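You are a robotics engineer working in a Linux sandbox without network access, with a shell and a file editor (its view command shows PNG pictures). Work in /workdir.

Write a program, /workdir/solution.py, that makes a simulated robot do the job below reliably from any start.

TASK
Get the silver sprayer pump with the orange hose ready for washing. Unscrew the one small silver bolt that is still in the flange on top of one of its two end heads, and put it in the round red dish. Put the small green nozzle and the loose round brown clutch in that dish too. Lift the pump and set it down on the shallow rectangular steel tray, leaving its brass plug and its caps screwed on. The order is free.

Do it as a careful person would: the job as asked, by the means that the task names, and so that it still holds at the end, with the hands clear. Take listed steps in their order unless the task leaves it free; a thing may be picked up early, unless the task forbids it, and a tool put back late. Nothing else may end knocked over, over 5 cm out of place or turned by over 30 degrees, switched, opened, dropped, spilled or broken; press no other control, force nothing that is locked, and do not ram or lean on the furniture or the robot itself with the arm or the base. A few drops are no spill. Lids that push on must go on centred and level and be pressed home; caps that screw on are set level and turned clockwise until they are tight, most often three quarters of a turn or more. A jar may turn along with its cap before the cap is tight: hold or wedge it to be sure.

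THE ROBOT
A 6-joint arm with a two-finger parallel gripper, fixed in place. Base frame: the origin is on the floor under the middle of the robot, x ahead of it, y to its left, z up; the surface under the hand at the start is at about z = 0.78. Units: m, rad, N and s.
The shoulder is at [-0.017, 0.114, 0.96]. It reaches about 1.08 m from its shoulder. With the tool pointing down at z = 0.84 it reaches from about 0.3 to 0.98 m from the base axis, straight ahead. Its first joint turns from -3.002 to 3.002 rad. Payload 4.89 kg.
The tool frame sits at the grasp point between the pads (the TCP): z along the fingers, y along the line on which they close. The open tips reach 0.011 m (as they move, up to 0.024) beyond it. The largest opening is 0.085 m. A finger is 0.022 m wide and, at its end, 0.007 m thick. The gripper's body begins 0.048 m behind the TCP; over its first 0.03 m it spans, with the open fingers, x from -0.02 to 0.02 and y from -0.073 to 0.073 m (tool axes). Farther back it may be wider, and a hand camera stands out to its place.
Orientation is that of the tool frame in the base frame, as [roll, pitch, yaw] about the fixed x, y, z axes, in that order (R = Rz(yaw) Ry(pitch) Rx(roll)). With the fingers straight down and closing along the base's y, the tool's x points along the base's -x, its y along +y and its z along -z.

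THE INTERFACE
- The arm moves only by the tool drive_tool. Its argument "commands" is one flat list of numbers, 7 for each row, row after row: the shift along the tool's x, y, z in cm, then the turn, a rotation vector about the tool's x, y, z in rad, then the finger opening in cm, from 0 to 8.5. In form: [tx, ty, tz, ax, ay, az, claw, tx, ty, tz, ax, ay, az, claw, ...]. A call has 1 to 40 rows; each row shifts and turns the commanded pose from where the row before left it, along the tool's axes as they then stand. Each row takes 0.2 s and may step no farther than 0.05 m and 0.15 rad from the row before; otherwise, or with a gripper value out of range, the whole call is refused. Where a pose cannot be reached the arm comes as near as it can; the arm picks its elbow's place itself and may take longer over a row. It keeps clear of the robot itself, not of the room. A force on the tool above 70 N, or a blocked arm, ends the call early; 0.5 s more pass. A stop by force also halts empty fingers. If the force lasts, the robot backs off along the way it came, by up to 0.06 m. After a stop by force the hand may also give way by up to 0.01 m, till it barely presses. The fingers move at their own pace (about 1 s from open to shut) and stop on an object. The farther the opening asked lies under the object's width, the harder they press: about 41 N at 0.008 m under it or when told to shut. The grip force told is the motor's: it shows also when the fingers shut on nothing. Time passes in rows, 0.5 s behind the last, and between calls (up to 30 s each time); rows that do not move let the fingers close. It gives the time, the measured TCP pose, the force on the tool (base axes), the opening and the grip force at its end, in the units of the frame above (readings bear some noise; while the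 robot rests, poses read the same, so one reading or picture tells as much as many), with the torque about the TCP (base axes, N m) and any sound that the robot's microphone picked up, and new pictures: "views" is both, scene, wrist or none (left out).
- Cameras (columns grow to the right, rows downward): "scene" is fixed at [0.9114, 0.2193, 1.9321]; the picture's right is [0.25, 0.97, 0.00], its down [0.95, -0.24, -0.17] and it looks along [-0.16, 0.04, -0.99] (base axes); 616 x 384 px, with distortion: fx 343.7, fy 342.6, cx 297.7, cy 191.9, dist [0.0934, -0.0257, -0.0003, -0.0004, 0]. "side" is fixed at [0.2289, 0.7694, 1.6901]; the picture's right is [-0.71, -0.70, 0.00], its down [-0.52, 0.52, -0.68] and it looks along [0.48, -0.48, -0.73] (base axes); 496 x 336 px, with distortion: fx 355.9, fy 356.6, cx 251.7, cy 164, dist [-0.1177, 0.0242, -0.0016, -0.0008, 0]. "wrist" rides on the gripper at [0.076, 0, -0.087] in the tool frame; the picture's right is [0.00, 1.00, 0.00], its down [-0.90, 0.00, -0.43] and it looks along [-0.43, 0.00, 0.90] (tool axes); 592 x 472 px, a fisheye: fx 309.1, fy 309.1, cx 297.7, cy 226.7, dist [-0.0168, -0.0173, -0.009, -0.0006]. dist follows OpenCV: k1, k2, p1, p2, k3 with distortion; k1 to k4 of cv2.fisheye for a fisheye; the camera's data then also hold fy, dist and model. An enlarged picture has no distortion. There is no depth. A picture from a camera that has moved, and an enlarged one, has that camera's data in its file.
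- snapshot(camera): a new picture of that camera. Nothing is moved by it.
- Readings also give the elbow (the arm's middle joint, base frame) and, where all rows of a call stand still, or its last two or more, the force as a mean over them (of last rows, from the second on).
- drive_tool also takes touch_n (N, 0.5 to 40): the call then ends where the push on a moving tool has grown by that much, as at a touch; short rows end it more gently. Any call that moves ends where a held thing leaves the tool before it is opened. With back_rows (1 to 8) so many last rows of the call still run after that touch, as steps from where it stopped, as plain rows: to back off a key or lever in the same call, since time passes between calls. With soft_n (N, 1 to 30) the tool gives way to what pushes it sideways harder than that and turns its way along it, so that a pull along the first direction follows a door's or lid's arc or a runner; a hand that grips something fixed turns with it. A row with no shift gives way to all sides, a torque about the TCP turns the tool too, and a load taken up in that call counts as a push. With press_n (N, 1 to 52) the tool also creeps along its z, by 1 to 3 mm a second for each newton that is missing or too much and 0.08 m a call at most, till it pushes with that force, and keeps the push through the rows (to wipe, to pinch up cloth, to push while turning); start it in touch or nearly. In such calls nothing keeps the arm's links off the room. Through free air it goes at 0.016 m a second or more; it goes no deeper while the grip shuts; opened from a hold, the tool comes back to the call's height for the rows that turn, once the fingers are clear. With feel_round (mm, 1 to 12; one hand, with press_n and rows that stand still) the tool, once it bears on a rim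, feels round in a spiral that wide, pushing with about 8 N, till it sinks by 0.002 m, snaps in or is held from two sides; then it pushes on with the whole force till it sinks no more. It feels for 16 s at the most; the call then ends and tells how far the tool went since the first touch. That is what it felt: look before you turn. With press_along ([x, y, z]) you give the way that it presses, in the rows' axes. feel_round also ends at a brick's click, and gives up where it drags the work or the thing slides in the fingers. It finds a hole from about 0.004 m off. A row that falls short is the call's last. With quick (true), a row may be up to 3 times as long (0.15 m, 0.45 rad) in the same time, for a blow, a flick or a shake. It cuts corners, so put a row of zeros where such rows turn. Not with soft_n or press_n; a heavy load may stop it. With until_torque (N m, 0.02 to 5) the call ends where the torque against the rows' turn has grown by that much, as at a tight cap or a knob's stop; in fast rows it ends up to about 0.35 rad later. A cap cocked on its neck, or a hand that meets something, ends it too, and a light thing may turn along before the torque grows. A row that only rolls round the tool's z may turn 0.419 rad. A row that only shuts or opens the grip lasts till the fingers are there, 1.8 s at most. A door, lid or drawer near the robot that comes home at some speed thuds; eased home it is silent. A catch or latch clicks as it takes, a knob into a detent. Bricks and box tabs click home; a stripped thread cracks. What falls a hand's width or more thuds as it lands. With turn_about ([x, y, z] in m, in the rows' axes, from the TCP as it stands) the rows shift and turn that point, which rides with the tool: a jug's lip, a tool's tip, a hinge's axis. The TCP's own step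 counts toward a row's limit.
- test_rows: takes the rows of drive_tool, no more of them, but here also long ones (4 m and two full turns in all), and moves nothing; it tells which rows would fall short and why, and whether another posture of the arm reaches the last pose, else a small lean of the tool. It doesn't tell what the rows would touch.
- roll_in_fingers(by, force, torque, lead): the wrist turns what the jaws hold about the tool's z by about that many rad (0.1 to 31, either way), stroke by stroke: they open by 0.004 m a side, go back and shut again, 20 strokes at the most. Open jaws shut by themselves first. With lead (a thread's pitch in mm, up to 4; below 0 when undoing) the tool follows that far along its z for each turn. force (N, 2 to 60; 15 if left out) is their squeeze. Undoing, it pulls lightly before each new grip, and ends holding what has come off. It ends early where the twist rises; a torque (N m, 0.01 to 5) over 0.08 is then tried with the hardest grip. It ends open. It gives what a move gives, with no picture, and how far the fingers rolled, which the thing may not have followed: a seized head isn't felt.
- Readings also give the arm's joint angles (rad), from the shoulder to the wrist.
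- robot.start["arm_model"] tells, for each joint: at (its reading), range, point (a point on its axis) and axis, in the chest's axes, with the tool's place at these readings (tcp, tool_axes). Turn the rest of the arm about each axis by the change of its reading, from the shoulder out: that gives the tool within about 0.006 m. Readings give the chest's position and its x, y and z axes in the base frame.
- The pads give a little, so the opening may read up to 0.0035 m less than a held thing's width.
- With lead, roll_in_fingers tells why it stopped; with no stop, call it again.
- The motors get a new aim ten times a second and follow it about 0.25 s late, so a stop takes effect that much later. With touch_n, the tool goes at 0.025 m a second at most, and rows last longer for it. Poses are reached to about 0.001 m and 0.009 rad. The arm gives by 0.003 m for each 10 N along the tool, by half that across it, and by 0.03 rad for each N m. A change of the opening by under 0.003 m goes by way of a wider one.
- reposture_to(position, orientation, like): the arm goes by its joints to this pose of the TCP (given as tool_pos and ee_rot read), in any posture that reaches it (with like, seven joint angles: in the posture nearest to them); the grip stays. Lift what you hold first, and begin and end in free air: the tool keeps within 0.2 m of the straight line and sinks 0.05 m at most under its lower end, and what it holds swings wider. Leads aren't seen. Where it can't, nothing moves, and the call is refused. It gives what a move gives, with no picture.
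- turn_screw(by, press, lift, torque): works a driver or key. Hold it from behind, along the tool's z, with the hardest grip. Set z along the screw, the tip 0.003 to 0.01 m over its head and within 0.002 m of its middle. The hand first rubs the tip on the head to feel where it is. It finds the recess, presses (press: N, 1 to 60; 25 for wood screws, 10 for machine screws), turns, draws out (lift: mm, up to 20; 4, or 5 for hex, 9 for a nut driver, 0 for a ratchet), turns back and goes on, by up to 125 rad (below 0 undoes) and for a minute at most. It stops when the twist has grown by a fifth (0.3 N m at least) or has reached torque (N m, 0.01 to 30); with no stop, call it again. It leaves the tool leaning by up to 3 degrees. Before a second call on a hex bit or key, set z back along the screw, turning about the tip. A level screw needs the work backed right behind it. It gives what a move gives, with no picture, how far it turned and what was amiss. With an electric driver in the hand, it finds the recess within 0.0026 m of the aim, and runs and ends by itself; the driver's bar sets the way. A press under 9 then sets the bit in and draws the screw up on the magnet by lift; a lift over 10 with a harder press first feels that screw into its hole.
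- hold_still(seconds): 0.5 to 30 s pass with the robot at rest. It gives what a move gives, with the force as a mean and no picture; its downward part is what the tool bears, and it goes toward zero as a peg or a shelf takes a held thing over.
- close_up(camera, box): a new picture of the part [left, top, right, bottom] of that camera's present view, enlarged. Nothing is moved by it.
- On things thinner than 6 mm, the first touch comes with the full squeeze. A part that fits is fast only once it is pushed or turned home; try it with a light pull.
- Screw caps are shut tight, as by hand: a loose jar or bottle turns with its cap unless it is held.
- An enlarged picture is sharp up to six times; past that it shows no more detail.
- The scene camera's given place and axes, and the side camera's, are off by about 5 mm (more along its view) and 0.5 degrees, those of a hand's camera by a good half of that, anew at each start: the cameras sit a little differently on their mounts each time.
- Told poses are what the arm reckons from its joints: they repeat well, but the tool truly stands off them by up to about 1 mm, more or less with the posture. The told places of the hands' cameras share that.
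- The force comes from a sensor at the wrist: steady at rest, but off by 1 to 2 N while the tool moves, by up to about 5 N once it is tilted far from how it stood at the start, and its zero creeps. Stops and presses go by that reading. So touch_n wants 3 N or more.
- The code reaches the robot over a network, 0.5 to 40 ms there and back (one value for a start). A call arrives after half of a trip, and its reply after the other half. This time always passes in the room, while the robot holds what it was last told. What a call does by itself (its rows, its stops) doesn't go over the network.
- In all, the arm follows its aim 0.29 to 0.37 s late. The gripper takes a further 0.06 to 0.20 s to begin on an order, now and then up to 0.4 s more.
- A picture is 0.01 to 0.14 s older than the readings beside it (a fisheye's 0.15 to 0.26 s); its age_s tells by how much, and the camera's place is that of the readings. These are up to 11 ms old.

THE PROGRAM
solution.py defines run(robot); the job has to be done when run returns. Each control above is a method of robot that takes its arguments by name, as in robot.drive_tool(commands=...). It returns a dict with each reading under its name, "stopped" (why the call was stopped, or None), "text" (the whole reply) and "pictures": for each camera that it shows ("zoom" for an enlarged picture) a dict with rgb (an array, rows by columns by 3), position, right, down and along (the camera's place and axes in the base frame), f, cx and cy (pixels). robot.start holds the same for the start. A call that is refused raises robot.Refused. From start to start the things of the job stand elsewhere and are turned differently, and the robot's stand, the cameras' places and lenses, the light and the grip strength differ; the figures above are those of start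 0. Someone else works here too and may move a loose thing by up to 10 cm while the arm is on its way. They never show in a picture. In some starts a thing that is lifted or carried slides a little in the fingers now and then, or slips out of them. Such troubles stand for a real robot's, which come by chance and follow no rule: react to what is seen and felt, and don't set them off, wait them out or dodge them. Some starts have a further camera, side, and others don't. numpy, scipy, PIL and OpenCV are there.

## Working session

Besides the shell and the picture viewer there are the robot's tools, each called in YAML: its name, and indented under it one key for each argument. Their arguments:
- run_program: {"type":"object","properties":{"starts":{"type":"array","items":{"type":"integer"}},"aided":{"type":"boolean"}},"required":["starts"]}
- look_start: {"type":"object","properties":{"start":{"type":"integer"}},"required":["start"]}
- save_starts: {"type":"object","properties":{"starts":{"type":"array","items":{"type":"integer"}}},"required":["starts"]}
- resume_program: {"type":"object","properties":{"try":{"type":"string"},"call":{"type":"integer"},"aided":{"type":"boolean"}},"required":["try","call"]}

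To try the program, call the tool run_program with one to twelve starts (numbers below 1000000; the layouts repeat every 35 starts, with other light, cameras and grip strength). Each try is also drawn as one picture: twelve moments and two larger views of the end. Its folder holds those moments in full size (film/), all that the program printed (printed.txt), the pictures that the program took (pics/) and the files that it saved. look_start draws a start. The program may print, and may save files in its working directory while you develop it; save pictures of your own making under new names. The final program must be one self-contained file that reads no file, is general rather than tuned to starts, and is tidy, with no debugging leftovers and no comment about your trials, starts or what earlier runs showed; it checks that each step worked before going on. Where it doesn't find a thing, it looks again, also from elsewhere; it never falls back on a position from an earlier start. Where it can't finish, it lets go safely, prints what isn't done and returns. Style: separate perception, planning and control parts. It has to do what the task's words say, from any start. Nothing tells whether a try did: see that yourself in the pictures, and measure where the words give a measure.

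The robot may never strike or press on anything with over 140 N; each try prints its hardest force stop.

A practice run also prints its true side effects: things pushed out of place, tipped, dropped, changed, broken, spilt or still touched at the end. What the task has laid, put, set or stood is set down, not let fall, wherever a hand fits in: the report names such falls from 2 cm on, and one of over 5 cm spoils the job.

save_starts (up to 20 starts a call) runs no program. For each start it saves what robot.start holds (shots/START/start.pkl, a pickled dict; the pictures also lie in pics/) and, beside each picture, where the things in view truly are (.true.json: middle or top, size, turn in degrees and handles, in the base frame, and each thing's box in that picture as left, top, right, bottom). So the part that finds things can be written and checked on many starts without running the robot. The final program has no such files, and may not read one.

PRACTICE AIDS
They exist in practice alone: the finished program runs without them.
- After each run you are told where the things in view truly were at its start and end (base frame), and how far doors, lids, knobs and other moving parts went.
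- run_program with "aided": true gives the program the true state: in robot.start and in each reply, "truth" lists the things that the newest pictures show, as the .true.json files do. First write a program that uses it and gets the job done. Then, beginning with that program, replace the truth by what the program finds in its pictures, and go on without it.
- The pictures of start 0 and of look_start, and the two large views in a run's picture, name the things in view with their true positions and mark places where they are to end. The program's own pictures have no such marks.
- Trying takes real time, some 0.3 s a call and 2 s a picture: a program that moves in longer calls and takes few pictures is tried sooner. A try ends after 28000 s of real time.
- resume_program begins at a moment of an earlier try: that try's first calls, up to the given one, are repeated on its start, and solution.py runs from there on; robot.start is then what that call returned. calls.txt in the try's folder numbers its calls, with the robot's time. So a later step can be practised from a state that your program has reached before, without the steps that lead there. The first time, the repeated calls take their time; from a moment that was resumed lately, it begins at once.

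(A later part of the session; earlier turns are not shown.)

```bash
cd /workdir && cat dev/dishes2.py; python3 dev/dishes2.py 059 127:1.047:0.022 128:0.965:0.075 129:1.038:0.021 130:0.996:-0.032 131:0.981:0.02 132:0.999:0.022 && cp v/a.png v/a1.png && python3 dev/dishes2.py 059 133:0.856:0.164 134:0.992:0.002 135:1.028:0.061 136:1.004:0.019 137:0.886:0.172 138:1.041:0.023
```

```text
# usage: dishes2.py runprefix start:x:y ...   (dish before the bolt / at the end, from the try's own pictures)
import sys,glob,json
exec(open('/workdir/dev/core.py').read())
exec(open('/workdir/src/p3_planning.py').read())
def pic(f):
    d=json.load(open(f)); d['rgb']=cv2.imread(f[:-5]+'.png')[...,::-1]; return View(d,balance=np.ones(3))
rows=[]
for a in sys.argv[2:]:
    s,x,y=a.split(':'); c=np.array([float(x),float(y),0.78]); run='/workdir/runs/%s_start%s'%(sys.argv[1],s)
    good=[]
    for f in sorted(glob.glob(run+'/pics/*_zoom.json')):
        d=json.load(open(f)); p=np.array(d['position']); vp=viewpoint(c).point(CAMERA)
        if np.linalg.norm(p-vp)<0.02: good.append(f)
    nums=[int(f.split('/')[-1][:3]) for f in good]
    # last one before the long gap in which the bolt was unscrewed, and the very last
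    k=max(i for i,n in enumerate(nums) if n<nums[-1]-60)
    ims=[]
    for f in (good[k],good[-1]):
        im=grid(pic(f),Place(c),0.79,(-70,70),(-70,70),0.535,0)
        cv2.putText(im,s+' #'+f.split('/')[-1][:3],(3,14),0,0.5,(0,255,255),1); ims.append(im)
    rows.append(np.vstack(ims))
while len(rows)>6 and len(rows)%6: rows.append(np.zeros_like(rows[0]))
cv2.imwrite('/workdir/v/a.png',np.vstack([np.hstack(rows[i:i+6]) for i in range(0,len(rows),6)]))
```

View /workdir/v/a1.png

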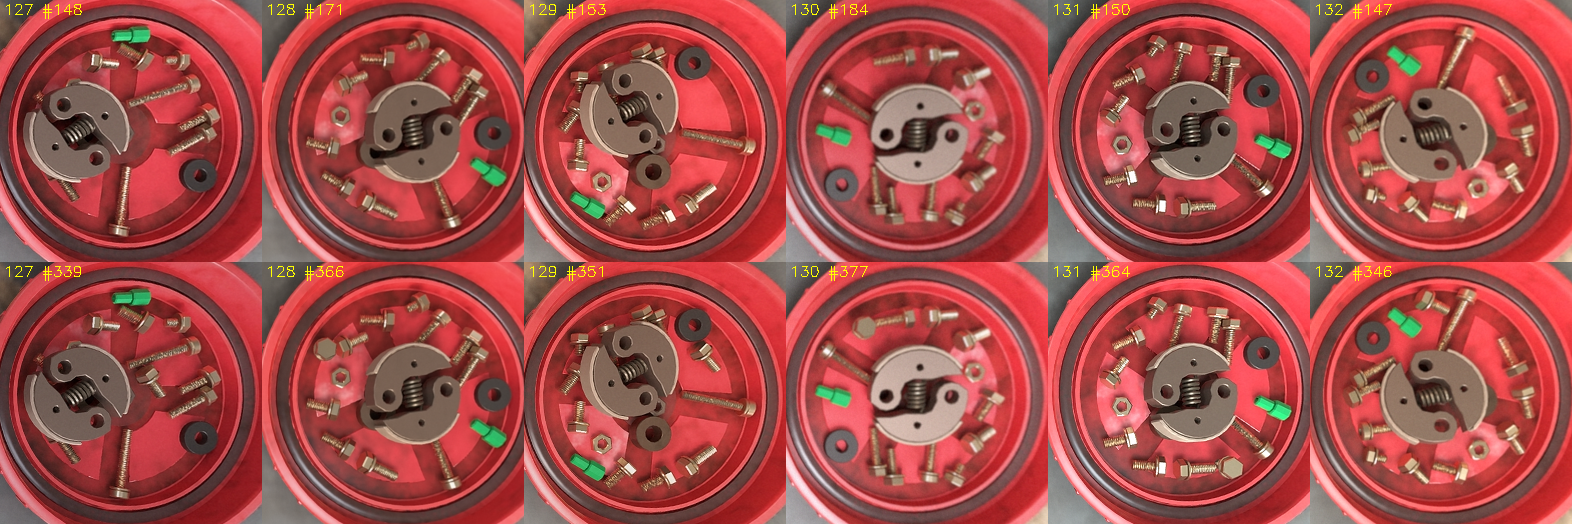

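View /workdir/v/a.png

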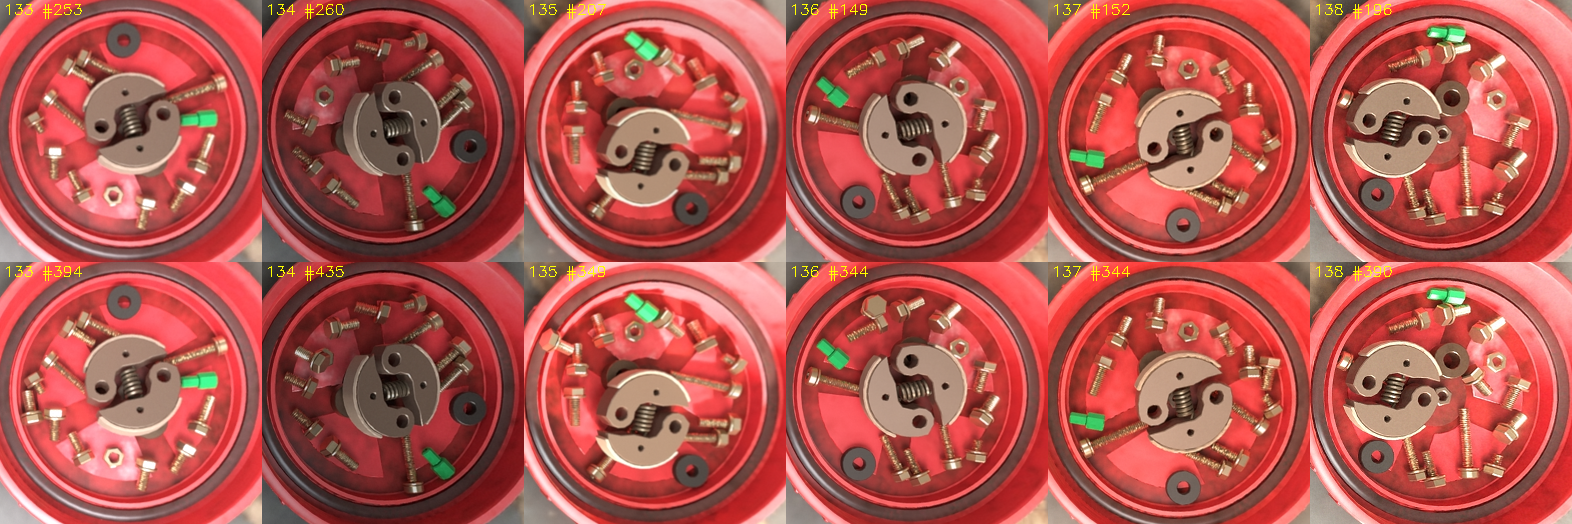

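run_program:
  starts: [139,140,141,142,143,144,145,146,147,148,149,150]

```text
start 139: the program ran to its end; ended at 645 s after 269 calls; force stops 0; side effects: none; picture: runs/060_start139/film.png
truly, at the start (base frame, m): green nozzle middle [0.644, 0.36, 0.784], turned -158.0 degrees; red tank lid middle [1.022, 0.027, 0.794], turned -63.0 degrees; sprayer pump middle [0.77, 0.475, 0.825], turned -82.0 degrees; steel parts tray middle [0.45, 0.23, 0.791], turned -90.0 degrees; loose clutch middle [0.646, 0.32, 0.785], turned -90.0 degrees; small screwdriver middle [0.595, 0.049, 0.786], turned 162.0 degrees; 4.5 mm T-handle hex key middle [0.666, -0.032, 0.785], turned -80.0 degrees; blue rag middle [0.72, 0.067, 0.793]; long T-spanner middle [0.702, -0.014, 0.796], turned 16.0 degrees; 3 mm T-handle hex key middle [0.714, -0.048, 0.787], turned -117.0 degrees; 4 mm T-handle hex key middle [0.794, -0.009, 0.785], turned -86.0 degrees; steel pin middle [0.8, 0.034, 0.789], turned -172.0 degrees; 10 mm spanner middle [0.729, 0.332, 0.783], turned -92.0 degrees; 3 mm T-handle hex key middle [0.822, -0.03, 0.787], turned -98.0 degrees
truly, at the end (base frame, m): green nozzle middle [1.021, -0.027, 0.788], turned 175.0 degrees; red tank lid middle [1.022, 0.027, 0.794], turned -63.0 degrees; right head's rear bolt hole middle [0.57, 0.286, 0.85], turned 0.0 degrees; sprayer pump middle [0.448, 0.229, 0.827], turned 0.0 degrees; steel parts tray middle [0.45, 0.23, 0.791], turned -90.0 degrees; loose clutch middle [1.02, 0.032, 0.797], turned -153.0 degrees; drain plug middle [0.449, 0.283, 0.866], turned 0.0 degrees; clutch drum middle [0.448, 0.152, 0.829], turned to 0.1 degrees (shut 0.0, open 360.0); grease cup middle [0.354,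 0.222, 0.835], turned 180.0 degrees; grease cup middle [0.542, 0.221, 0.835], turned 180.0 degrees; oil cap middle [0.449, 0.317, 0.829], turned 0.0 degrees; small screwdriver middle [0.595, 0.049, 0.786], turned 162.0 degrees; 4.5 mm T-handle hex key middle [0.666, -0.032, 0.785], turned -80.0 degrees; blue rag middle [0.72, 0.067, 0.793]; long T-spanner middle [0.702, -0.014, 0.796], turned 16.0 degrees; 10 mm spanner middle [0.729, 0.332, 0.783], turned -92.0 degrees
truly, parts that move: clutch drum turns from 0 (shut) to 360 (open) degrees: 0 at the start, 0 to 0.2 on the way, 0.1 at the end; clutch rotor turns from 0 (shut) to 360 (open) degrees: 0 at the start, 0 to 0 on the way, -0 at the end; primer bulb slides from 0 (shut) to 6 (open) mm: -0 at the start, -0 to -0 on the way, -0 at the end

start 140: the program ran to its end; ended at 928 s after 416 calls; force stops 0; side effects: none; picture: runs/060_start140/film.png
truly, at the start (base frame, m): green nozzle middle [0.644, 0.41, 0.784], turned -158.0 degrees; red tank lid middle [0.989, 0.058, 0.794], turned 54.0 degrees; sprayer pump middle [0.77, 0.525, 0.825], turned -82.0 degrees; steel parts tray middle [0.45, 0.28, 0.791], turned -90.0 degrees; loose clutch middle [0.646, 0.37, 0.785], turned -90.0 degrees; green screwdriver middle [0.755, -0.264, 0.941], turned -58.0 degrees; cleaning brush middle [0.806, -0.245, 0.94], turned 122.0 degrees; 24 mm spanner middle [0.48, -0.322, 0.787], turned -88.0 degrees; 19 mm plug spanner middle [0.834, -0.208, 0.945], turned -59.0 degrees; tool tray middle [0.831, -0.235, 0.942], turned -58.0 degrees; yellow screwdriver middle [0.888, -0.19, 0.943], turned -59.0 degrees; 12 mm spanner middle [0.868, -0.203, 0.938], turned -58.0 degrees; long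 T-spanner middle [0.702, 0.036, 0.796], turned 16.0 degrees; teal screwdriver middle [0.906, -0.177, 0.943], turned -57.0 degrees; 4.5 mm T-handle hex key middle [0.666, 0.018, 0.785], turned -80.0 degrees; small screwdriver middle [0.595, 0.099, 0.786], turned 162.0 degrees
truly, at the end (base frame, m): green nozzle middle [0.971, 0.099, 0.788], turned 148.0 degrees; red tank lid middle [0.989, 0.058, 0.794], turned 54.0 degrees; right head's rear bolt hole middle [0.569, 0.336, 0.85], turned -1.0 degrees; sprayer pump middle [0.447, 0.281, 0.827], turned -1.0 degrees; steel parts tray middle [0.45, 0.281, 0.791], turned -89.0 degrees; loose clutch middle [0.98, 0.055, 0.796], turned -109.0 degrees; drain plug middle [0.448, 0.335, 0.866], turned -1.0 degrees; clutch drum middle [0.445, 0.204, 0.829], turned to 0.1 degrees (shut 0.0, open 360.0); grease cup middle [0.353, 0.275, 0.835], turned 179.0 degrees; grease cup middle [0.541, 0.271, 0.835], turned 179.0 degrees; oil cap middle [0.449, 0.369, 0.829], turned -1.0 degrees; small screwdriver middle [0.595, 0.099, 0.786], turned 162.0 degrees; 4.5 mm T-handle hex key middle [0.666, 0.018, 0.785], turned -80.0 degrees; blue rag middle [0.72, 0.117, 0.793]; long T-spanner middle [0.702, 0.036, 0.796], turned 16.0 degrees; 10 mm spanner middle [0.728, 0.381, 0.783], turned -92.0 degrees
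truly, parts that move: clutch drum turns from 0 (shut) to 360 (open) degrees: 0 at the start, 0 to 0.2 on the way, 0.1 at the end; clutch rotor turns from 0 (shut) to 360 (open) degrees: 0 at the start, 0 to 0 on the way, 0 at the end; primer bulb slides from 0 (shut) to 6 (open) mm: -0 at the start, -0 to -0 on the way, -0 at the end
While trying to put the clutch in the dish: the fingers have missed the clutch.
While trying to unscrew the bolt and put it in the dish: the load has slipped out of the fingers.

start 141: the program ran to its end; ended at 730 s after 330 calls; force stops 0; side effects: none; picture: runs/060_start141/film.png
truly, at the start (base frame, m): green nozzle middle [0.644, 0.36, 0.784], turned -158.0 degrees; red tank lid middle [1.081, 0.044, 0.794], turned 96.0 degrees; sprayer pump middle [0.77, 0.475, 0.825], turned -82.0 degrees; steel parts tray middle [0.45, 0.23, 0.791], turned -90.0 degrees; loose clutch middle [0.646, 0.32, 0.785], turned -90.0 degrees; green screwdriver middle [0.755, -0.314, 0.941], turned -58.0 degrees; cleaning brush middle [0.806, -0.295, 0.94], turned 122.0 degrees; 24 mm spanner middle [0.48, -0.372, 0.787], turned -88.0 degrees; 19 mm plug spanner middle [0.834, -0.258, 0.945], turned -59.0 degrees; tool tray middle [0.831, -0.285, 0.942], turned -58.0 degrees; yellow screwdriver middle [0.888, -0.24, 0.943], turned -59.0 degrees; 12 mm spanner middle [0.868, -0.253, 0.938], turned -58.0 degrees; teal screwdriver middle [0.906, -0.227, 0.943], turned -57.0 degrees; long T-spanner middle [0.702, -0.014, 0.796], turned 16.0 degrees; 4.5 mm T-handle hex key middle [0.666, -0.032, 0.785], turned -80.0 degrees; small screwdriver middle [0.595, 0.049, 0.786], turned 162.0 degrees
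truly, at the end (base frame, m): green nozzle middle [1.08, 0.098, 0.788], turned 177.0 degrees; red tank lid middle [1.081, 0.044, 0.794], turned 96.0 degrees; right head's rear bolt hole middle [0.572, 0.288, 0.85], turned -1.0 degrees; sprayer pump middle [0.45, 0.232, 0.827], turned -1.0 degrees; steel parts tray middle [0.451, 0.23, 0.791], turned -90.0 degrees; loose clutch middle [1.056, 0.052, 0.796], turned -82.0 degrees; drain plug middle [0.451, 0.286, 0.866], turned -1.0 degrees; clutch drum middle [0.449, 0.154, 0.829], turned to -0.0 degrees (shut 0.0, open 360.0); grease cup middle [0.356, 0.225, 0.835], turned 179.0 degrees; grease cup middle [0.544, 0.223, 0.835], turned 179.0 degrees; oil cap middle [0.451, 0.319, 0.829], turned -1.0 degrees; small screwdriver middle [0.595, 0.049, 0.786], turned 162.0 degrees; 4.5 mm T-handle hex key middle [0.666, -0.032, 0.785], turned -80.0 degrees; blue rag middle [0.72, 0.067, 0.793]; long T-spanner middle [0.702, -0.014, 0.796], turned 16.0 degrees; 10 mm spanner middle [0.728, 0.332, 0.783], turned -92.0 degrees
truly, parts that move: clutch drum turns from 0 (shut) to 360 (open) degrees: 0 at the start, -0.1 to 0 on the way, -0 at the end; clutch rotor turns from 0 (shut) to 360 (open) degrees: 0 at the start, 0 to 0 on the way, 0 at the end; primer bulb slides from 0 (shut) to 6 (open) mm: -0 at the start, -0 to -0 on the way, -0 at the end; starter handle slides from 0 (shut) to 450 (open) mm: -0 at the start, -0 to -0 on the way, -0 at the end

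start 142: the program ran to its end; ended at 1004 s after 475 calls; force stops 0; side effects: none; picture: runs/060_start142/film.png
truly, at the start (base frame, m): green nozzle middle [0.644, 0.36, 0.784], turned -158.0 degrees; red tank lid middle [0.89, 0.212, 0.794], turned -177.0 degrees; sprayer pump middle [0.77, 0.475, 0.825], turned -82.0 degrees; steel parts tray middle [0.45, 0.23, 0.791], turned -90.0 degrees; loose clutch middle [0.646, 0.32, 0.785], turned -90.0 degrees; green screwdriver middle [0.755, -0.314, 0.941], turned -58.0 degrees; 24 mm spanner middle [0.48, -0.372, 0.787], turned -88.0 degrees; cleaning brush middle [0.806, -0.295, 0.94], turned 122.0 degrees; long T-spanner middle [0.702, -0.014, 0.796], turned 16.0 degrees; 4.5 mm T-handle hex key middle [0.666, -0.032, 0.785], turned -80.0 degrees; small screwdriver middle [0.595, 0.049, 0.786], turned 162.0 degrees; 19 mm plug spanner middle [0.834, -0.258, 0.945], turned -59.0 degrees; tool tray middle [0.831, -0.285, 0.942], turned -58.0 degrees; yellow screwdriver middle [0.888, -0.24, 0.943], turned -59.0 degrees; 3 mm T-handle hex key middle [0.714, -0.048, 0.787], turned -117.0 degrees; 12 mm spanner middle [0.868, -0.253, 0.938], turned -58.0 degrees
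truly, at the end (base frame, m): green nozzle middle [0.842, 0.204, 0.788], turned 155.0 degrees; red tank lid middle [0.89, 0.212, 0.794], turned -177.0 degrees; right head's rear bolt hole middle [0.571, 0.288, 0.851], turned -1.0 degrees; sprayer pump middle [0.449, 0.232, 0.826], turned -1.0 degrees; steel parts tray middle [0.449, 0.23, 0.791], turned -90.0 degrees; loose clutch middle [0.889, 0.212, 0.796], turned -73.0 degrees; drain plug middle [0.45, 0.285, 0.866], turned -1.0 degrees; clutch drum middle [0.448, 0.155, 0.826], turned to -0.4 degrees (shut 0.0, open 360.0); grease cup middle [0.355, 0.226, 0.834], turned 179.0 degrees; grease cup middle [0.543, 0.223, 0.834], turned 179.0 degrees; oil cap middle [0.45, 0.32, 0.83], turned -1.0 degrees; small screwdriver middle [0.595, 0.049, 0.786], turned 162.0 degrees; 4.5 mm T-handle hex key middle [0.666, -0.032, 0.785], turned -80.0 degrees; blue rag middle [0.72, 0.067, 0.793]; long T-spanner middle [0.702, -0.014, 0.796], turned 16.0 degrees; 10 mm spanner middle [0.728, 0.333, 0.783], turned -92.0 degrees
truly, parts that move: clutch drum turns from 0 (shut) to 360 (open) degrees: 0 at the start, -0.4 to 0 on the way, -0.4 at the end; clutch rotor turns from 0 (shut) to 360 (open) degrees: 0 at the start, 0 to 0 on the way, -0 at the end; primer bulb slides from 0 (shut) to 6 (open) mm: -0 at the start, -0 to -0 on the way, -0 at the end; starter handle slides from 0 (shut) to 450 (open) mm: -0 at the start, -0 to -0 on the way, -0 at the end; clutch rotor turns from 0 (shut) to 360 (open) degrees: 0 at the start, 0 to 0 on the way, 0 at the end; clutch rotor turns from 0 (shut) to 360 (open) degrees: -0 at the start, -0 to -0 on the way, -0 at the end; clutch rotor turns from 0 (shut) to 360 (open) degrees: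 -0 at the start, -0 to -0 on the way, -0 at the end
While trying to put the nozzle in the dish: the nozzle is no longer where it was.
While trying to set the pump in the tray: the pump has slipped out of the fingers.
While trying to unscrew the bolt and put it in the dish: the 10 mm spanner has slipped out of the fingers.
While trying to unscrew the bolt and put it in the dish: the bolt has slipped out of the fingers.

start 143: the program ran to its end; ended at 1187 s after 524 calls; force stops 0; side effects: none; picture: runs/060_start143/film.png
truly, at the start (base frame, m): green nozzle middle [0.644, 0.31, 0.784], turned -158.0 degrees; red tank lid middle [1.048, -0.02, 0.794], turned 89.0 degrees; sprayer pump middle [0.77, 0.425, 0.825], turned -82.0 degrees; steel parts tray middle [0.45, 0.18, 0.791], turned -90.0 degrees; loose clutch middle [0.646, 0.27, 0.785], turned -90.0 degrees; clutch rotor middle [0.425, 0.625, 0.84], turned to -0.0 degrees (shut 0.0, open 360.0); stripped engine middle [0.451, 0.647, 0.844], turned -90.0 degrees; primer bulb middle [0.395, 0.687, 0.873], slid to -0.0 (shut 0.0, open 0.006); short T-spanner middle [0.544, 0.46, 0.786], turned 18.0 degrees; choke lever middle [0.437, 0.721, 0.893], turned to 0.0 degrees (shut 0.0, open 60.0); clutch rotor middle [0.661, 0.585, 0.846], turned to 0.0 degrees (shut 0.0, open 360.0); clutch drum middle [0.693, 0.414, 0.825], turned to 0.0 degrees (shut 0.0, open 360.0); black-hooded engine middle [0.679, 0.636, 0.87], turned -90.0 degrees; valve cover middle [0.693, 0.543, 0.787], turned -70.0 degrees
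truly, at the end (base frame, m): green nozzle middle [1.034, 0.016, 0.788], turned 138.0 degrees; red tank lid middle [1.048, -0.02, 0.794], turned 89.0 degrees; right head's rear bolt hole middle [0.568, 0.24, 0.851], turned 0.0 degrees; sprayer pump middle [0.447, 0.183, 0.826], turned 0.0 degrees; steel parts tray middle [0.45, 0.18, 0.791], turned -90.0 degrees; loose clutch middle [1.018, -0.019, 0.794], turned -105.0 degrees; drain plug middle [0.447, 0.236, 0.866], turned 0.0 degrees; clutch drum middle [0.447, 0.106, 0.826], turned to -0.0 degrees (shut 0.0, open 360.0); grease cup middle [0.353, 0.176, 0.834], turned 180.0 degrees; grease cup middle [0.541, 0.175, 0.834], turned 180.0 degrees; oil cap middle [0.448, 0.271, 0.83], turned 0.0 degrees; small screwdriver middle [0.595, -0.001, 0.786], turned 162.0 degrees; 4.5 mm T-handle hex key middle [0.666, -0.082, 0.785], turned -80.0 degrees; blue rag middle [0.72, 0.017, 0.793]; long T-spanner middle [0.702, -0.064, 0.796], turned 16.0 degrees; 10 mm spanner middle [0.729, 0.283, 0.783], turned -92.0 degrees
truly, parts that move: clutch rotor turns from 0 (shut) to 360 (open) degrees: -0 at the start, -0 to -0 on the way, -0 at the end; primer bulb slides from 0 (shut) to 6 (open) mm: -0 at the start, -0 to -0 on the way, -0 at the end; choke lever turns from 0 (shut) to 60 (open) degrees: 0 at the start, 0 to 0 on the way, 0 at the end; clutch rotor turns from 0 (shut) to 360 (open) degrees: 0 at the start, 0 to 0 on the way, 0 at the end; clutch drum turns from 0 (shut) to 360 (open) degrees: 0 at the start, 0 to 0 on the way, -0 at the end; clutch rotor turns from 0 (shut) to 360 (open) degrees: 0 at the start, 0 to 0 on the way, 0 at the end; starter handle slides from 0 (shut) to 450 (open) mm: -0 at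 the start, -0 to -0 on the way, -0 at the end
While trying to put the clutch in the dish: the clutch has slipped out of the fingers.
While trying to unscrew the bolt and put it in the dish: the 10 mm spanner has slipped out of the fingers.
While trying to unscrew the bolt and put it in the dish: the bolt has slipped out of the fingers.
While trying to put the spanner back: the 10 mm spanner has slipped out of the fingers.
While trying to put the spanner back: the 10 mm spanner has slipped out of the fingers.

start 144: the program ran to its end; ended at 1028 s after 487 calls; force stops 0; side effects: none; picture: runs/060_start144/film.png
truly, at the start (base frame, m): green nozzle middle [0.644, 0.41, 0.784], turned -158.0 degrees; red tank lid middle [0.966, 0.105, 0.794], turned -95.0 degrees; sprayer pump middle [0.769, 0.525, 0.825], turned -82.0 degrees; steel parts tray middle [0.45, 0.28, 0.791], turned -90.0 degrees; loose clutch middle [0.646, 0.371, 0.785], turned -90.0 degrees; small screwdriver middle [0.595, 0.099, 0.786], turned 162.0 degrees; 4.5 mm T-handle hex key middle [0.666, 0.018, 0.785], turned -80.0 degrees; long T-spanner middle [0.702, 0.036, 0.796], turned 16.0 degrees; blue rag middle [0.72, 0.117, 0.793]; 3 mm T-handle hex key middle [0.714, 0.002, 0.787], turned -117.0 degrees; 4 mm T-handle hex key middle [0.794, 0.041, 0.785], turned -86.0 degrees; steel pin middle [0.8, 0.084, 0.789], turned -172.0 degrees; 10 mm spanner middle [0.729, 0.383, 0.783], turned -92.0 degrees
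truly, at the end (base frame, m): green nozzle middle [1.001, 0.078, 0.788], turned 146.0 degrees; red tank lid middle [0.966, 0.105, 0.794], turned -95.0 degrees; right head's rear bolt hole middle [0.57, 0.341, 0.851], turned 0.0 degrees; sprayer pump middle [0.449, 0.284, 0.826], turned 0.0 degrees; steel parts tray middle [0.45, 0.28, 0.791], turned -90.0 degrees; loose clutch middle [0.966, 0.105, 0.797], turned -81.0 degrees; drain plug middle [0.449, 0.337, 0.866], turned 0.0 degrees; clutch drum middle [0.448, 0.206, 0.826], turned to -0.0 degrees (shut 0.0, open 360.0); grease cup middle [0.355, 0.276, 0.834], turned 180.0 degrees; grease cup middle [0.543, 0.276, 0.834], turned 180.0 degrees; oil cap middle [0.449, 0.371, 0.83], turned 0.0 degrees; small screwdriver middle [0.595, 0.099, 0.786], turned 162.0 degrees; 4.5 mm T-handle hex key middle [0.666, 0.018, 0.785], turned -80.0 degrees; blue rag middle [0.72, 0.117, 0.793]; long T-spanner middle [0.702, 0.036, 0.796], turned 16.0 degrees; 10 mm spanner middle [0.728, 0.385, 0.783], turned -92.0 degrees
truly, parts that move: clutch drum turns from 0 (shut) to 360 (open) degrees: 0 at the start, 0 to 0 on the way, -0 at the end; clutch rotor turns from 0 (shut) to 360 (open) degrees: 0 at the start, 0 to 0 on the way, -0 at the end; primer bulb slides from 0 (shut) to 6 (open) mm: -0 at the start, -0 to -0 on the way, -0 at the end; clutch rotor turns from 0 (shut) to 360 (open) degrees: -0 at the start, -0 to -0 on the way, -0 at the end; clutch rotor turns from 0 (shut) to 360 (open) degrees: 0 at the start, 0 to 0 on the way, 0 at the end
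While trying to unscrew the bolt and put it in the dish: the 10 mm spanner has slipped out of the fingers.
While trying to unscrew the bolt and put it in the dish: the 10 mm spanner has slipped out of the fingers.
While trying to unscrew the bolt and put it in the dish: the bolt has slipped out of the fingers.

start 145: the program ran to its end; ended at 941 s after 429 calls; force stops 0; side effects: none; picture: runs/060_start145/film.png
truly, at the start (base frame, m): green nozzle middle [0.644, 0.41, 0.784], turned -158.0 degrees; red tank lid middle [1.038, 0.051, 0.794], turned -71.0 degrees; sprayer pump middle [0.77, 0.525, 0.825], turned -82.0 degrees; steel parts tray middle [0.45, 0.28, 0.791], turned -90.0 degrees; loose clutch middle [0.646, 0.37, 0.785], turned -90.0 degrees; 10 mm spanner middle [0.729, 0.382, 0.783], turned -92.0 degrees; clutch drum middle [0.693, 0.514, 0.825], turned to 0.0 degrees (shut 0.0, open 360.0); short T-spanner middle [0.544, 0.56, 0.786], turned 18.0 degrees; small screwdriver middle [0.595, 0.099, 0.786], turned 162.0 degrees; grease cup middle [0.775, 0.431, 0.833], turned 98.0 degrees; blue rag middle [0.72, 0.117, 0.793]; 4.5 mm T-handle hex key middle [0.666, 0.018, 0.785], turned -80.0 degrees; head bolt middle [0.843, 0.413, 0.853], turned -82.0 degrees; long T-spanner middle [0.702, 0.036, 0.796], turned 16.0 degrees; drain plug middle [0.822, 0.532, 0.865], turned -82.0 degrees; grease cup middle [0.749, 0.617, 0.833], turned 98.0 degrees
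truly, at the end (base frame, m): green nozzle middle [1.018, 0.013, 0.799], turned 164.0 degrees; red tank lid middle [1.038, 0.051, 0.794], turned -71.0 degrees; right head's rear bolt hole middle [0.572, 0.336, 0.851], turned -1.0 degrees; sprayer pump middle [0.449, 0.282, 0.826], turned -1.0 degrees; steel parts tray middle [0.451, 0.279, 0.791], turned -90.0 degrees; loose clutch middle [1.01, 0.065, 0.799], turned -48.0 degrees; drain plug middle [0.451, 0.335, 0.866], turned -1.0 degrees; clutch drum middle [0.448, 0.204, 0.826], turned to 0.0 degrees (shut 0.0, open 360.0); grease cup middle [0.355, 0.276, 0.834], turned 179.0 degrees; grease cup middle [0.543, 0.272, 0.834], turned 179.0 degrees; oil cap middle [0.451, 0.369, 0.83], turned -1.0 degrees; small screwdriver middle [0.595, 0.099, 0.786], turned 162.0 degrees; 4.5 mm T-handle hex key middle [0.666, 0.018, 0.785], turned -80.0 degrees; blue rag middle [0.72, 0.117, 0.793]; long T-spanner middle [0.702, 0.036, 0.796], turned 16.0 degrees; 10 mm spanner middle [0.727, 0.382, 0.783], turned -92.0 degrees
truly, parts that move: clutch drum turns from 0 (shut) to 360 (open) degrees: 0 at the start, 0 to 0 on the way, 0 at the end; clutch rotor turns from 0 (shut) to 360 (open) degrees: 0 at the start, 0 to 0 on the way, 0 at the end; primer bulb slides from 0 (shut) to 6 (open) mm: -0 at the start, -0 to -0 on the way, -0 at the end
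While trying to set the pump in the tray: the pump has slipped out of the fingers.
While trying to unscrew the bolt and put it in the dish: the 10 mm spanner has slipped out of the fingers.

start 146: the program ran to its end; ended at 712 s after 317 calls; force stops 0; side effects: none; picture: runs/060_start146/film.png
truly, at the start (base frame, m): green nozzle middle [0.644, 0.41, 0.784], turned -158.0 degrees; red tank lid middle [1.029, 0.078, 0.794], turned -133.0 degrees; sprayer pump middle [0.769, 0.525, 0.825], turned -82.0 degrees; steel parts tray middle [0.45, 0.28, 0.791], turned -90.0 degrees; loose clutch middle [0.646, 0.371, 0.785], turned -90.0 degrees; small screwdriver middle [0.595, 0.099, 0.786], turned 162.0 degrees; 4.5 mm T-handle hex key middle [0.666, 0.018, 0.785], turned -80.0 degrees; blue rag middle [0.72, 0.117, 0.793]; long T-spanner middle [0.702, 0.036, 0.796], turned 16.0 degrees; 10 mm spanner middle [0.729, 0.383, 0.783], turned -92.0 degrees; 3 mm T-handle hex key middle [0.714, 0.002, 0.787], turned -117.0 degrees; grease cup middle [0.775, 0.431, 0.833], turned 98.0 degrees; 4 mm T-handle hex key middle [0.794, 0.041, 0.785], turned -86.0 degrees; clutch drum middle [0.693, 0.514, 0.825], turned to 0.0 degrees (shut 0.0, open 360.0); steel pin middle [0.8, 0.084, 0.789], turned -172.0 degrees; short T-spanner middle [0.544, 0.56, 0.786], turned 18.0 degrees
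truly, at the end (base frame, m): green nozzle middle [1.007, 0.121, 0.788], turned 148.0 degrees; red tank lid middle [1.029, 0.078, 0.794], turned -133.0 degrees; right head's rear bolt hole middle [0.57, 0.339, 0.851], turned 0.0 degrees; sprayer pump middle [0.448, 0.283, 0.826], turned 0.0 degrees; steel parts tray middle [0.45, 0.28, 0.791], turned -90.0 degrees; loose clutch middle [1.014, 0.07, 0.798], turned -144.0 degrees; drain plug middle [0.449, 0.336, 0.866], turned 0.0 degrees; clutch drum middle [0.448, 0.206, 0.826], turned to -0.0 degrees (shut 0.0, open 360.0); grease cup middle [0.354, 0.276, 0.834], turned 180.0 degrees; grease cup middle [0.542, 0.275, 0.834], turned 180.0 degrees; oil cap middle [0.449, 0.37, 0.83], turned 0.0 degrees; small screwdriver middle [0.595, 0.099, 0.786], turned 162.0 degrees; 4.5 mm T-handle hex key middle [0.666, 0.018, 0.785], turned -80.0 degrees; blue rag middle [0.72, 0.117, 0.793]; long T-spanner middle [0.702, 0.036, 0.796], turned 16.0 degrees; 10 mm spanner middle [0.727, 0.384, 0.783], turned -92.0 degrees
truly, parts that move: clutch drum turns from 0 (shut) to 360 (open) degrees: 0 at the start, 0 to 0 on the way, -0 at the end; clutch rotor turns from 0 (shut) to 360 (open) degrees: 0 at the start, 0 to 0 on the way, 0 at the end; primer bulb slides from 0 (shut) to 6 (open) mm: -0 at the start, -0 to -0 on the way, -0 at the end; choke lever turns from 0 (shut) to 60 (open) degrees: 0 at the start, 0 to 0 on the way, 0 at the end

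start 147: the program ran to its end; ended at 901 s after 445 calls; force stops 0; side effects: none; picture: runs/060_start147/film.png
truly, at the start (base frame, m): green nozzle middle [0.644, 0.31, 0.784], turned -158.0 degrees; red tank lid middle [0.995, -0.047, 0.794], turned 3.0 degrees; sprayer pump middle [0.77, 0.425, 0.825], turned -82.0 degrees; steel parts tray middle [0.45, 0.18, 0.791], turned -90.0 degrees; loose clutch middle [0.646, 0.27, 0.785], turned -90.0 degrees; small screwdriver middle [0.595, -0.001, 0.786], turned 162.0 degrees; blue rag middle [0.72, 0.017, 0.793]; 10 mm spanner middle [0.729, 0.282, 0.783], turned -92.0 degrees; 4.5 mm T-handle hex key middle [0.666, -0.082, 0.785], turned -80.0 degrees; grease cup middle [0.775, 0.331, 0.833], turned 98.0 degrees; long T-spanner middle [0.702, -0.064, 0.796], turned 16.0 degrees; clutch drum middle [0.693, 0.414, 0.825], turned to 0.0 degrees (shut 0.0, open 360.0); head bolt middle [0.843, 0.313, 0.853], turned -82.0 degrees; 3 mm T-handle hex key middle [0.714, -0.098, 0.787], turned -117.0 degrees; 4 mm T-handle hex key middle [0.794, -0.059, 0.785], turned -86.0 degrees; short T-spanner middle [0.544, 0.46, 0.786], turned 18.0 degrees
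truly, at the end (base frame, m): green nozzle middle [1.014, -0.006, 0.793], turned 179.0 degrees; red tank lid middle [0.995, -0.047, 0.794], turned 3.0 degrees; right head's rear bolt hole middle [0.568, 0.239, 0.851], turned -1.0 degrees; sprayer pump middle [0.447, 0.183, 0.826], turned -1.0 degrees; steel parts tray middle [0.45, 0.179, 0.791], turned -90.0 degrees; loose clutch middle [0.992, -0.044, 0.797], turned -130.0 degrees; drain plug middle [0.447, 0.236, 0.866], turned -1.0 degrees; clutch drum middle [0.446, 0.106, 0.826], turned to -0.0 degrees (shut 0.0, open 360.0); grease cup middle [0.353, 0.176, 0.834], turned 179.0 degrees; grease cup middle [0.541, 0.174, 0.834], turned 179.0 degrees; oil cap middle [0.447, 0.27, 0.83], turned -1.0 degrees; small screwdriver middle [0.595, -0.001, 0.786], turned 162.0 degrees; 4.5 mm T-handle hex key middle [0.666, -0.082, 0.785], turned -80.0 degrees; blue rag middle [0.72, 0.017, 0.793]; long T-spanner middle [0.702, -0.064, 0.796], turned 16.0 degrees; 10 mm spanner middle [0.727, 0.283, 0.783], turned -92.0 degrees
truly, parts that move: clutch drum turns from 0 (shut) to 360 (open) degrees: 0 at the start, 0 to 0 on the way, -0 at the end; clutch rotor turns from 0 (shut) to 360 (open) degrees: 0 at the start, 0 to 0 on the way, 0 at the end; primer bulb slides from 0 (shut) to 6 (open) mm: -0 at the start, -0 to -0 on the way, -0 at the end; starter handle slides from 0 (shut) to 450 (open) mm: -0 at the start, -0 to -0 on the way, -0 at the end; clutch rotor turns from 0 (shut) to 360 (open) degrees: 0 at the start, 0 to 0 on the way, 0 at the end; clutch rotor turns from 0 (shut) to 360 (open) degrees: -0 at the start, -0 to -0 on the way, -0 at the end; choke lever turns from 0 (shut) to 60 (open) degrees: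 0 at the start, 0 to 0 on the way, 0 at the end
While trying to put the clutch in the dish: the clutch has slipped out of the fingers.
While trying to put the clutch in the dish: the fingers have missed the clutch.
While trying to put the clutch in the dish: the clutch has slipped out of the fingers.
While trying to put the nozzle in the dish: the nozzle has slipped out of the fingers.
While trying to put the nozzle in the dish: the nozzle has slipped out of the fingers.

start 148: the program ran to its end; ended at 794 s after 347 calls; force stops 0; side effects: none; picture: runs/060_start148/film.png
truly, at the start (base frame, m): green nozzle middle [0.644, 0.36, 0.784], turned -158.0 degrees; red tank lid middle [0.996, 0.015, 0.794], turned -64.0 degrees; sprayer pump middle [0.77, 0.475, 0.825], turned -82.0 degrees; steel parts tray middle [0.45, 0.23, 0.791], turned -90.0 degrees; loose clutch middle [0.646, 0.32, 0.785], turned -90.0 degrees; small screwdriver middle [0.595, 0.049, 0.786], turned 162.0 degrees; 4.5 mm T-handle hex key middle [0.666, -0.032, 0.785], turned -80.0 degrees; blue rag middle [0.72, 0.067, 0.793]; long T-spanner middle [0.702, -0.014, 0.796], turned 16.0 degrees; 3 mm T-handle hex key middle [0.714, -0.048, 0.787], turned -117.0 degrees; 4 mm T-handle hex key middle [0.794, -0.009, 0.785], turned -86.0 degrees; steel pin middle [0.8, 0.034, 0.789], turned -172.0 degrees; 10 mm spanner middle [0.729, 0.332, 0.783], turned -92.0 degrees; 3 mm T-handle hex key middle [0.822, -0.03, 0.787], turned -98.0 degrees; grease cup middle [0.775, 0.381, 0.833], turned 98.0 degrees; head bolt middle [0.843, 0.363, 0.853], turned -82.0 degrees
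truly, at the end (base frame, m): green nozzle middle [0.946, 0.011, 0.788], turned 135.0 degrees; red tank lid middle [0.996, 0.015, 0.794], turned -64.0 degrees; right head's rear bolt hole middle [0.571, 0.288, 0.851], turned 0.0 degrees; sprayer pump middle [0.45, 0.232, 0.826], turned 0.0 degrees; steel parts tray middle [0.45, 0.229, 0.791], turned -90.0 degrees; loose clutch middle [0.998, 0.018, 0.796], turned -170.0 degrees; drain plug middle [0.45, 0.285, 0.866], turned 0.0 degrees; clutch drum middle [0.449, 0.154, 0.826], turned to 0.0 degrees (shut 0.0, open 360.0); grease cup middle [0.356, 0.225, 0.834], turned 180.0 degrees; grease cup middle [0.544, 0.224, 0.834], turned 180.0 degrees; oil cap middle [0.45, 0.319, 0.83], turned 0.0 degrees; small screwdriver middle [0.595, 0.049, 0.786], turned 162.0 degrees; 4.5 mm T-handle hex key middle [0.666, -0.032, 0.785], turned -80.0 degrees; blue rag middle [0.72, 0.067, 0.793]; long T-spanner middle [0.702, -0.014, 0.796], turned 16.0 degrees; 10 mm spanner middle [0.728, 0.333, 0.783], turned -92.0 degrees
truly, parts that move: clutch drum turns from 0 (shut) to 360 (open) degrees: 0 at the start, 0 to 0 on the way, 0 at the end; clutch rotor turns from 0 (shut) to 360 (open) degrees: 0 at the start, 0 to 0 on the way, 0 at the end; primer bulb slides from 0 (shut) to 6 (open) mm: -0 at the start, -0 to -0 on the way, -0 at the end

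start 149: the program ran to its end; ended at 2253 s after 1157 calls; force stops 0; side effects: none; picture: runs/060_start149/film.png
truly, at the start (base frame, m): green nozzle middle [0.644, 0.36, 0.784], turned -158.0 degrees; red tank lid middle [1.044, 0.045, 0.794], turned 83.0 degrees; sprayer pump middle [0.769, 0.475, 0.825], turned -82.0 degrees; steel parts tray middle [0.45, 0.23, 0.791], turned -90.0 degrees; loose clutch middle [0.646, 0.321, 0.785], turned -90.0 degrees; small screwdriver middle [0.595, 0.049, 0.786], turned 162.0 degrees; blue rag middle [0.72, 0.067, 0.793]; 10 mm spanner middle [0.729, 0.333, 0.783], turned -92.0 degrees; grease cup middle [0.775, 0.381, 0.833], turned 98.0 degrees; 4.5 mm T-handle hex key middle [0.666, -0.032, 0.785], turned -80.0 degrees; clutch drum middle [0.693, 0.464, 0.825], turned to 0.0 degrees (shut 0.0, open 360.0); long T-spanner middle [0.702, -0.014, 0.796], turned 16.0 degrees; head bolt middle [0.843, 0.363, 0.853], turned -82.0 degrees; 3 mm T-handle hex key middle [0.714, -0.048, 0.787], turned -117.0 degrees; short T-spanner middle [0.544, 0.51, 0.786], turned 18.0 degrees; 4 mm T-handle hex key middle [0.794, -0.009, 0.785], turned -86.0 degrees
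truly, at the end (base frame, m): green nozzle middle [1.026, 0.072, 0.789], turned -29.0 degrees; red tank lid middle [1.044, 0.045, 0.794], turned 83.0 degrees; right head's rear bolt hole middle [0.572, 0.288, 0.851], turned -1.0 degrees; sprayer pump middle [0.45, 0.232, 0.826], turned -1.0 degrees; steel parts tray middle [0.451, 0.23, 0.791], turned -89.0 degrees; loose clutch middle [1.012, 0.048, 0.794], turned 176.0 degrees; drain plug middle [0.451, 0.285, 0.866], turned -1.0 degrees; clutch drum middle [0.449, 0.155, 0.826], turned to -0.1 degrees (shut 0.0, open 360.0); grease cup middle [0.356, 0.226, 0.834], turned 179.0 degrees; grease cup middle [0.544, 0.223, 0.834], turned 179.0 degrees; oil cap middle [0.451, 0.32, 0.83], turned -1.0 degrees; small screwdriver middle [0.595, 0.049, 0.786], turned 162.0 degrees; 4.5 mm T-handle hex key middle [0.666, -0.032, 0.785], turned -80.0 degrees; blue rag middle [0.72, 0.067, 0.793]; long T-spanner middle [0.702, -0.014, 0.796], turned 16.0 degrees; 10 mm spanner middle [0.729, 0.334, 0.783], turned -92.0 degrees
truly, parts that move: clutch drum turns from 0 (shut) to 360 (open) degrees: 0 at the start, -0.1 to 0.5 on the way, -0.1 at the end; clutch rotor turns from 0 (shut) to 360 (open) degrees: 0 at the start, 0 to 0 on the way, -0 at the end; primer bulb slides from 0 (shut) to 6 (open) mm: -0 at the start, -0 to -0 on the way, -0 at the end; starter handle slides from 0 (shut) to 450 (open) mm: -0 at the start, -0 to -0 on the way, -0 at the end; clutch rotor turns from 0 (shut) to 360 (open) degrees: 0 at the start, 0 to 0 on the way, 0 at the end; choke lever turns from 0 (shut) to 60 (open) degrees: -0 at the start, -0 to -0 on the way, -0 at the end; clutch rotor turns from 0 (shut) to 360 (open) degrees: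 -0 at the start, -0 to -0 on the way, -0 at the end; clutch rotor turns from 0 (shut) to 360 (open) degrees: -0 at the start, -0 to -0 on the way, -0 at the end
While trying to look the pump over: a port of the pump is not where it was expected.
While trying to look the pump over: a port of the pump is not where it was expected.
While trying to look the pump over: a port of the pump is not where it was expected.
While trying to look the pump over: a port of the pump is not where it was expected.
While trying to look the pump over: a port of the pump is not where it was expected.
While trying to look the pump over: a port of the pump is not where it was expected.
While trying to put the clutch in the dish: the clutch has slipped out of the fingers.
While trying to put the clutch in the dish: the fingers have missed the clutch.
While trying to put the nozzle in the dish: the nozzle has slipped out of the fingers.
While trying to put the nozzle in the dish: the nozzle has slipped out of the fingers.
While trying to set the pump in the tray: the tray is nowhere to be seen.
While trying to set the pump in the tray: the tray is nowhere to be seen.
While trying to set the pump in the tray: the pump has slipped out of the fingers.
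While trying to set the pump in the tray: the tray is nowhere to be seen.
While trying to set the pump in the tray: the tray is nowhere to be seen.
While trying to set the pump in the tray: the tray is nowhere to be seen.
While trying to unscrew the bolt and put it in the dish: a port of the pump is not where it was expected.
While trying to unscrew the bolt and put it in the dish: a port of the pump is not where it was expected.
While trying to unscrew the bolt and put it in the dish: a port of the pump is not where it was expected.
While trying to unscrew the bolt and put it in the dish: a port of the pump is not where it was expected.
While trying to unscrew the bolt and put it in the dish: the bolt has slipped out of the fingers.
While trying to leave the pump standing in the tray: the pump has slipped out of the fingers.

start 150: the program ran to its end; ended at 612 s after 266 calls; force stops 0; side effects: none; picture: runs/060_start150/film.png
truly, at the start (base frame, m): green nozzle middle [0.644, 0.36, 0.784], turned -158.0 degrees; red tank lid middle [0.993, 0.024, 0.794], turned -35.0 degrees; sprayer pump middle [0.77, 0.475, 0.825], turned -82.0 degrees; steel parts tray middle [0.45, 0.23, 0.791], turned -90.0 degrees; loose clutch middle [0.646, 0.32, 0.785], turned -90.0 degrees; short T-spanner middle [0.544, 0.51, 0.786], turned 18.0 degrees; clutch rotor middle [0.425, 0.675, 0.84], turned to -0.0 degrees (shut 0.0, open 360.0); stripped engine middle [0.451, 0.697, 0.844], turned -90.0 degrees; primer bulb middle [0.395, 0.737, 0.873], slid to -0.0 (shut 0.0, open 0.006); clutch drum middle [0.693, 0.464, 0.825], turned to 0.0 degrees (shut 0.0, open 360.0); choke lever middle [0.437, 0.771, 0.893], turned to 0.0 degrees (shut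 0.0, open 60.0); clutch rotor middle [0.661, 0.635, 0.846], turned to 0.0 degrees (shut 0.0, open 360.0); black-hooded engine middle [0.679, 0.686, 0.87], turned -90.0 degrees; valve cover middle [0.693, 0.593, 0.787], turned -70.0 degrees; grease cup middle [0.749, 0.567, 0.833], turned 98.0 degrees; grease cup middle [0.775, 0.381, 0.833], turned 98.0 degrees
truly, at the end (base frame, m): green nozzle middle [0.944, 0.02, 0.791], turned 168.0 degrees; red tank lid middle [0.993, 0.024, 0.794], turned -35.0 degrees; right head's rear bolt hole middle [0.569, 0.286, 0.85], turned 0.0 degrees; sprayer pump middle [0.448, 0.229, 0.827], turned 0.0 degrees; steel parts tray middle [0.449, 0.23, 0.791], turned -90.0 degrees; loose clutch middle [0.993, 0.028, 0.797], turned -171.0 degrees; drain plug middle [0.448, 0.284, 0.866], turned -1.0 degrees; clutch drum middle [0.447, 0.152, 0.829], turned to 0.1 degrees (shut 0.0, open 360.0); grease cup middle [0.354, 0.223, 0.835], turned 180.0 degrees; grease cup middle [0.542, 0.221, 0.835], turned 180.0 degrees; oil cap middle [0.449, 0.317, 0.829], turned 0.0 degrees; small screwdriver middle [0.595, 0.049, 0.786], turned 162.0 degrees; 4.5 mm T-handle hex key middle [0.666, -0.032, 0.785], turned -80.0 degrees; blue rag middle [0.72, 0.067, 0.793]; long T-spanner middle [0.702, -0.014, 0.796], turned 16.0 degrees; 10 mm spanner middle [0.729, 0.332, 0.783], turned -92.0 degrees
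truly, parts that move: clutch rotor turns from 0 (shut) to 360 (open) degrees: -0 at the start, -0 to -0 on the way, -0 at the end; primer bulb slides from 0 (shut) to 6 (open) mm: -0 at the start, -0 to -0 on the way, -0 at the end; clutch drum turns from 0 (shut) to 360 (open) degrees: 0 at the start, -0.1 to 0.2 on the way, 0.1 at the end; choke lever turns from 0 (shut) to 60 (open) degrees: 0 at the start, 0 to 0 on the way, 0 at the end; clutch rotor turns from 0 (shut) to 360 (open) degrees: 0 at the start, 0 to 0 on the way, 0 at the end; clutch rotor turns from 0 (shut) to 360 (open) degrees: 0 at the start, 0 to 0 on the way, -0 at the end
```

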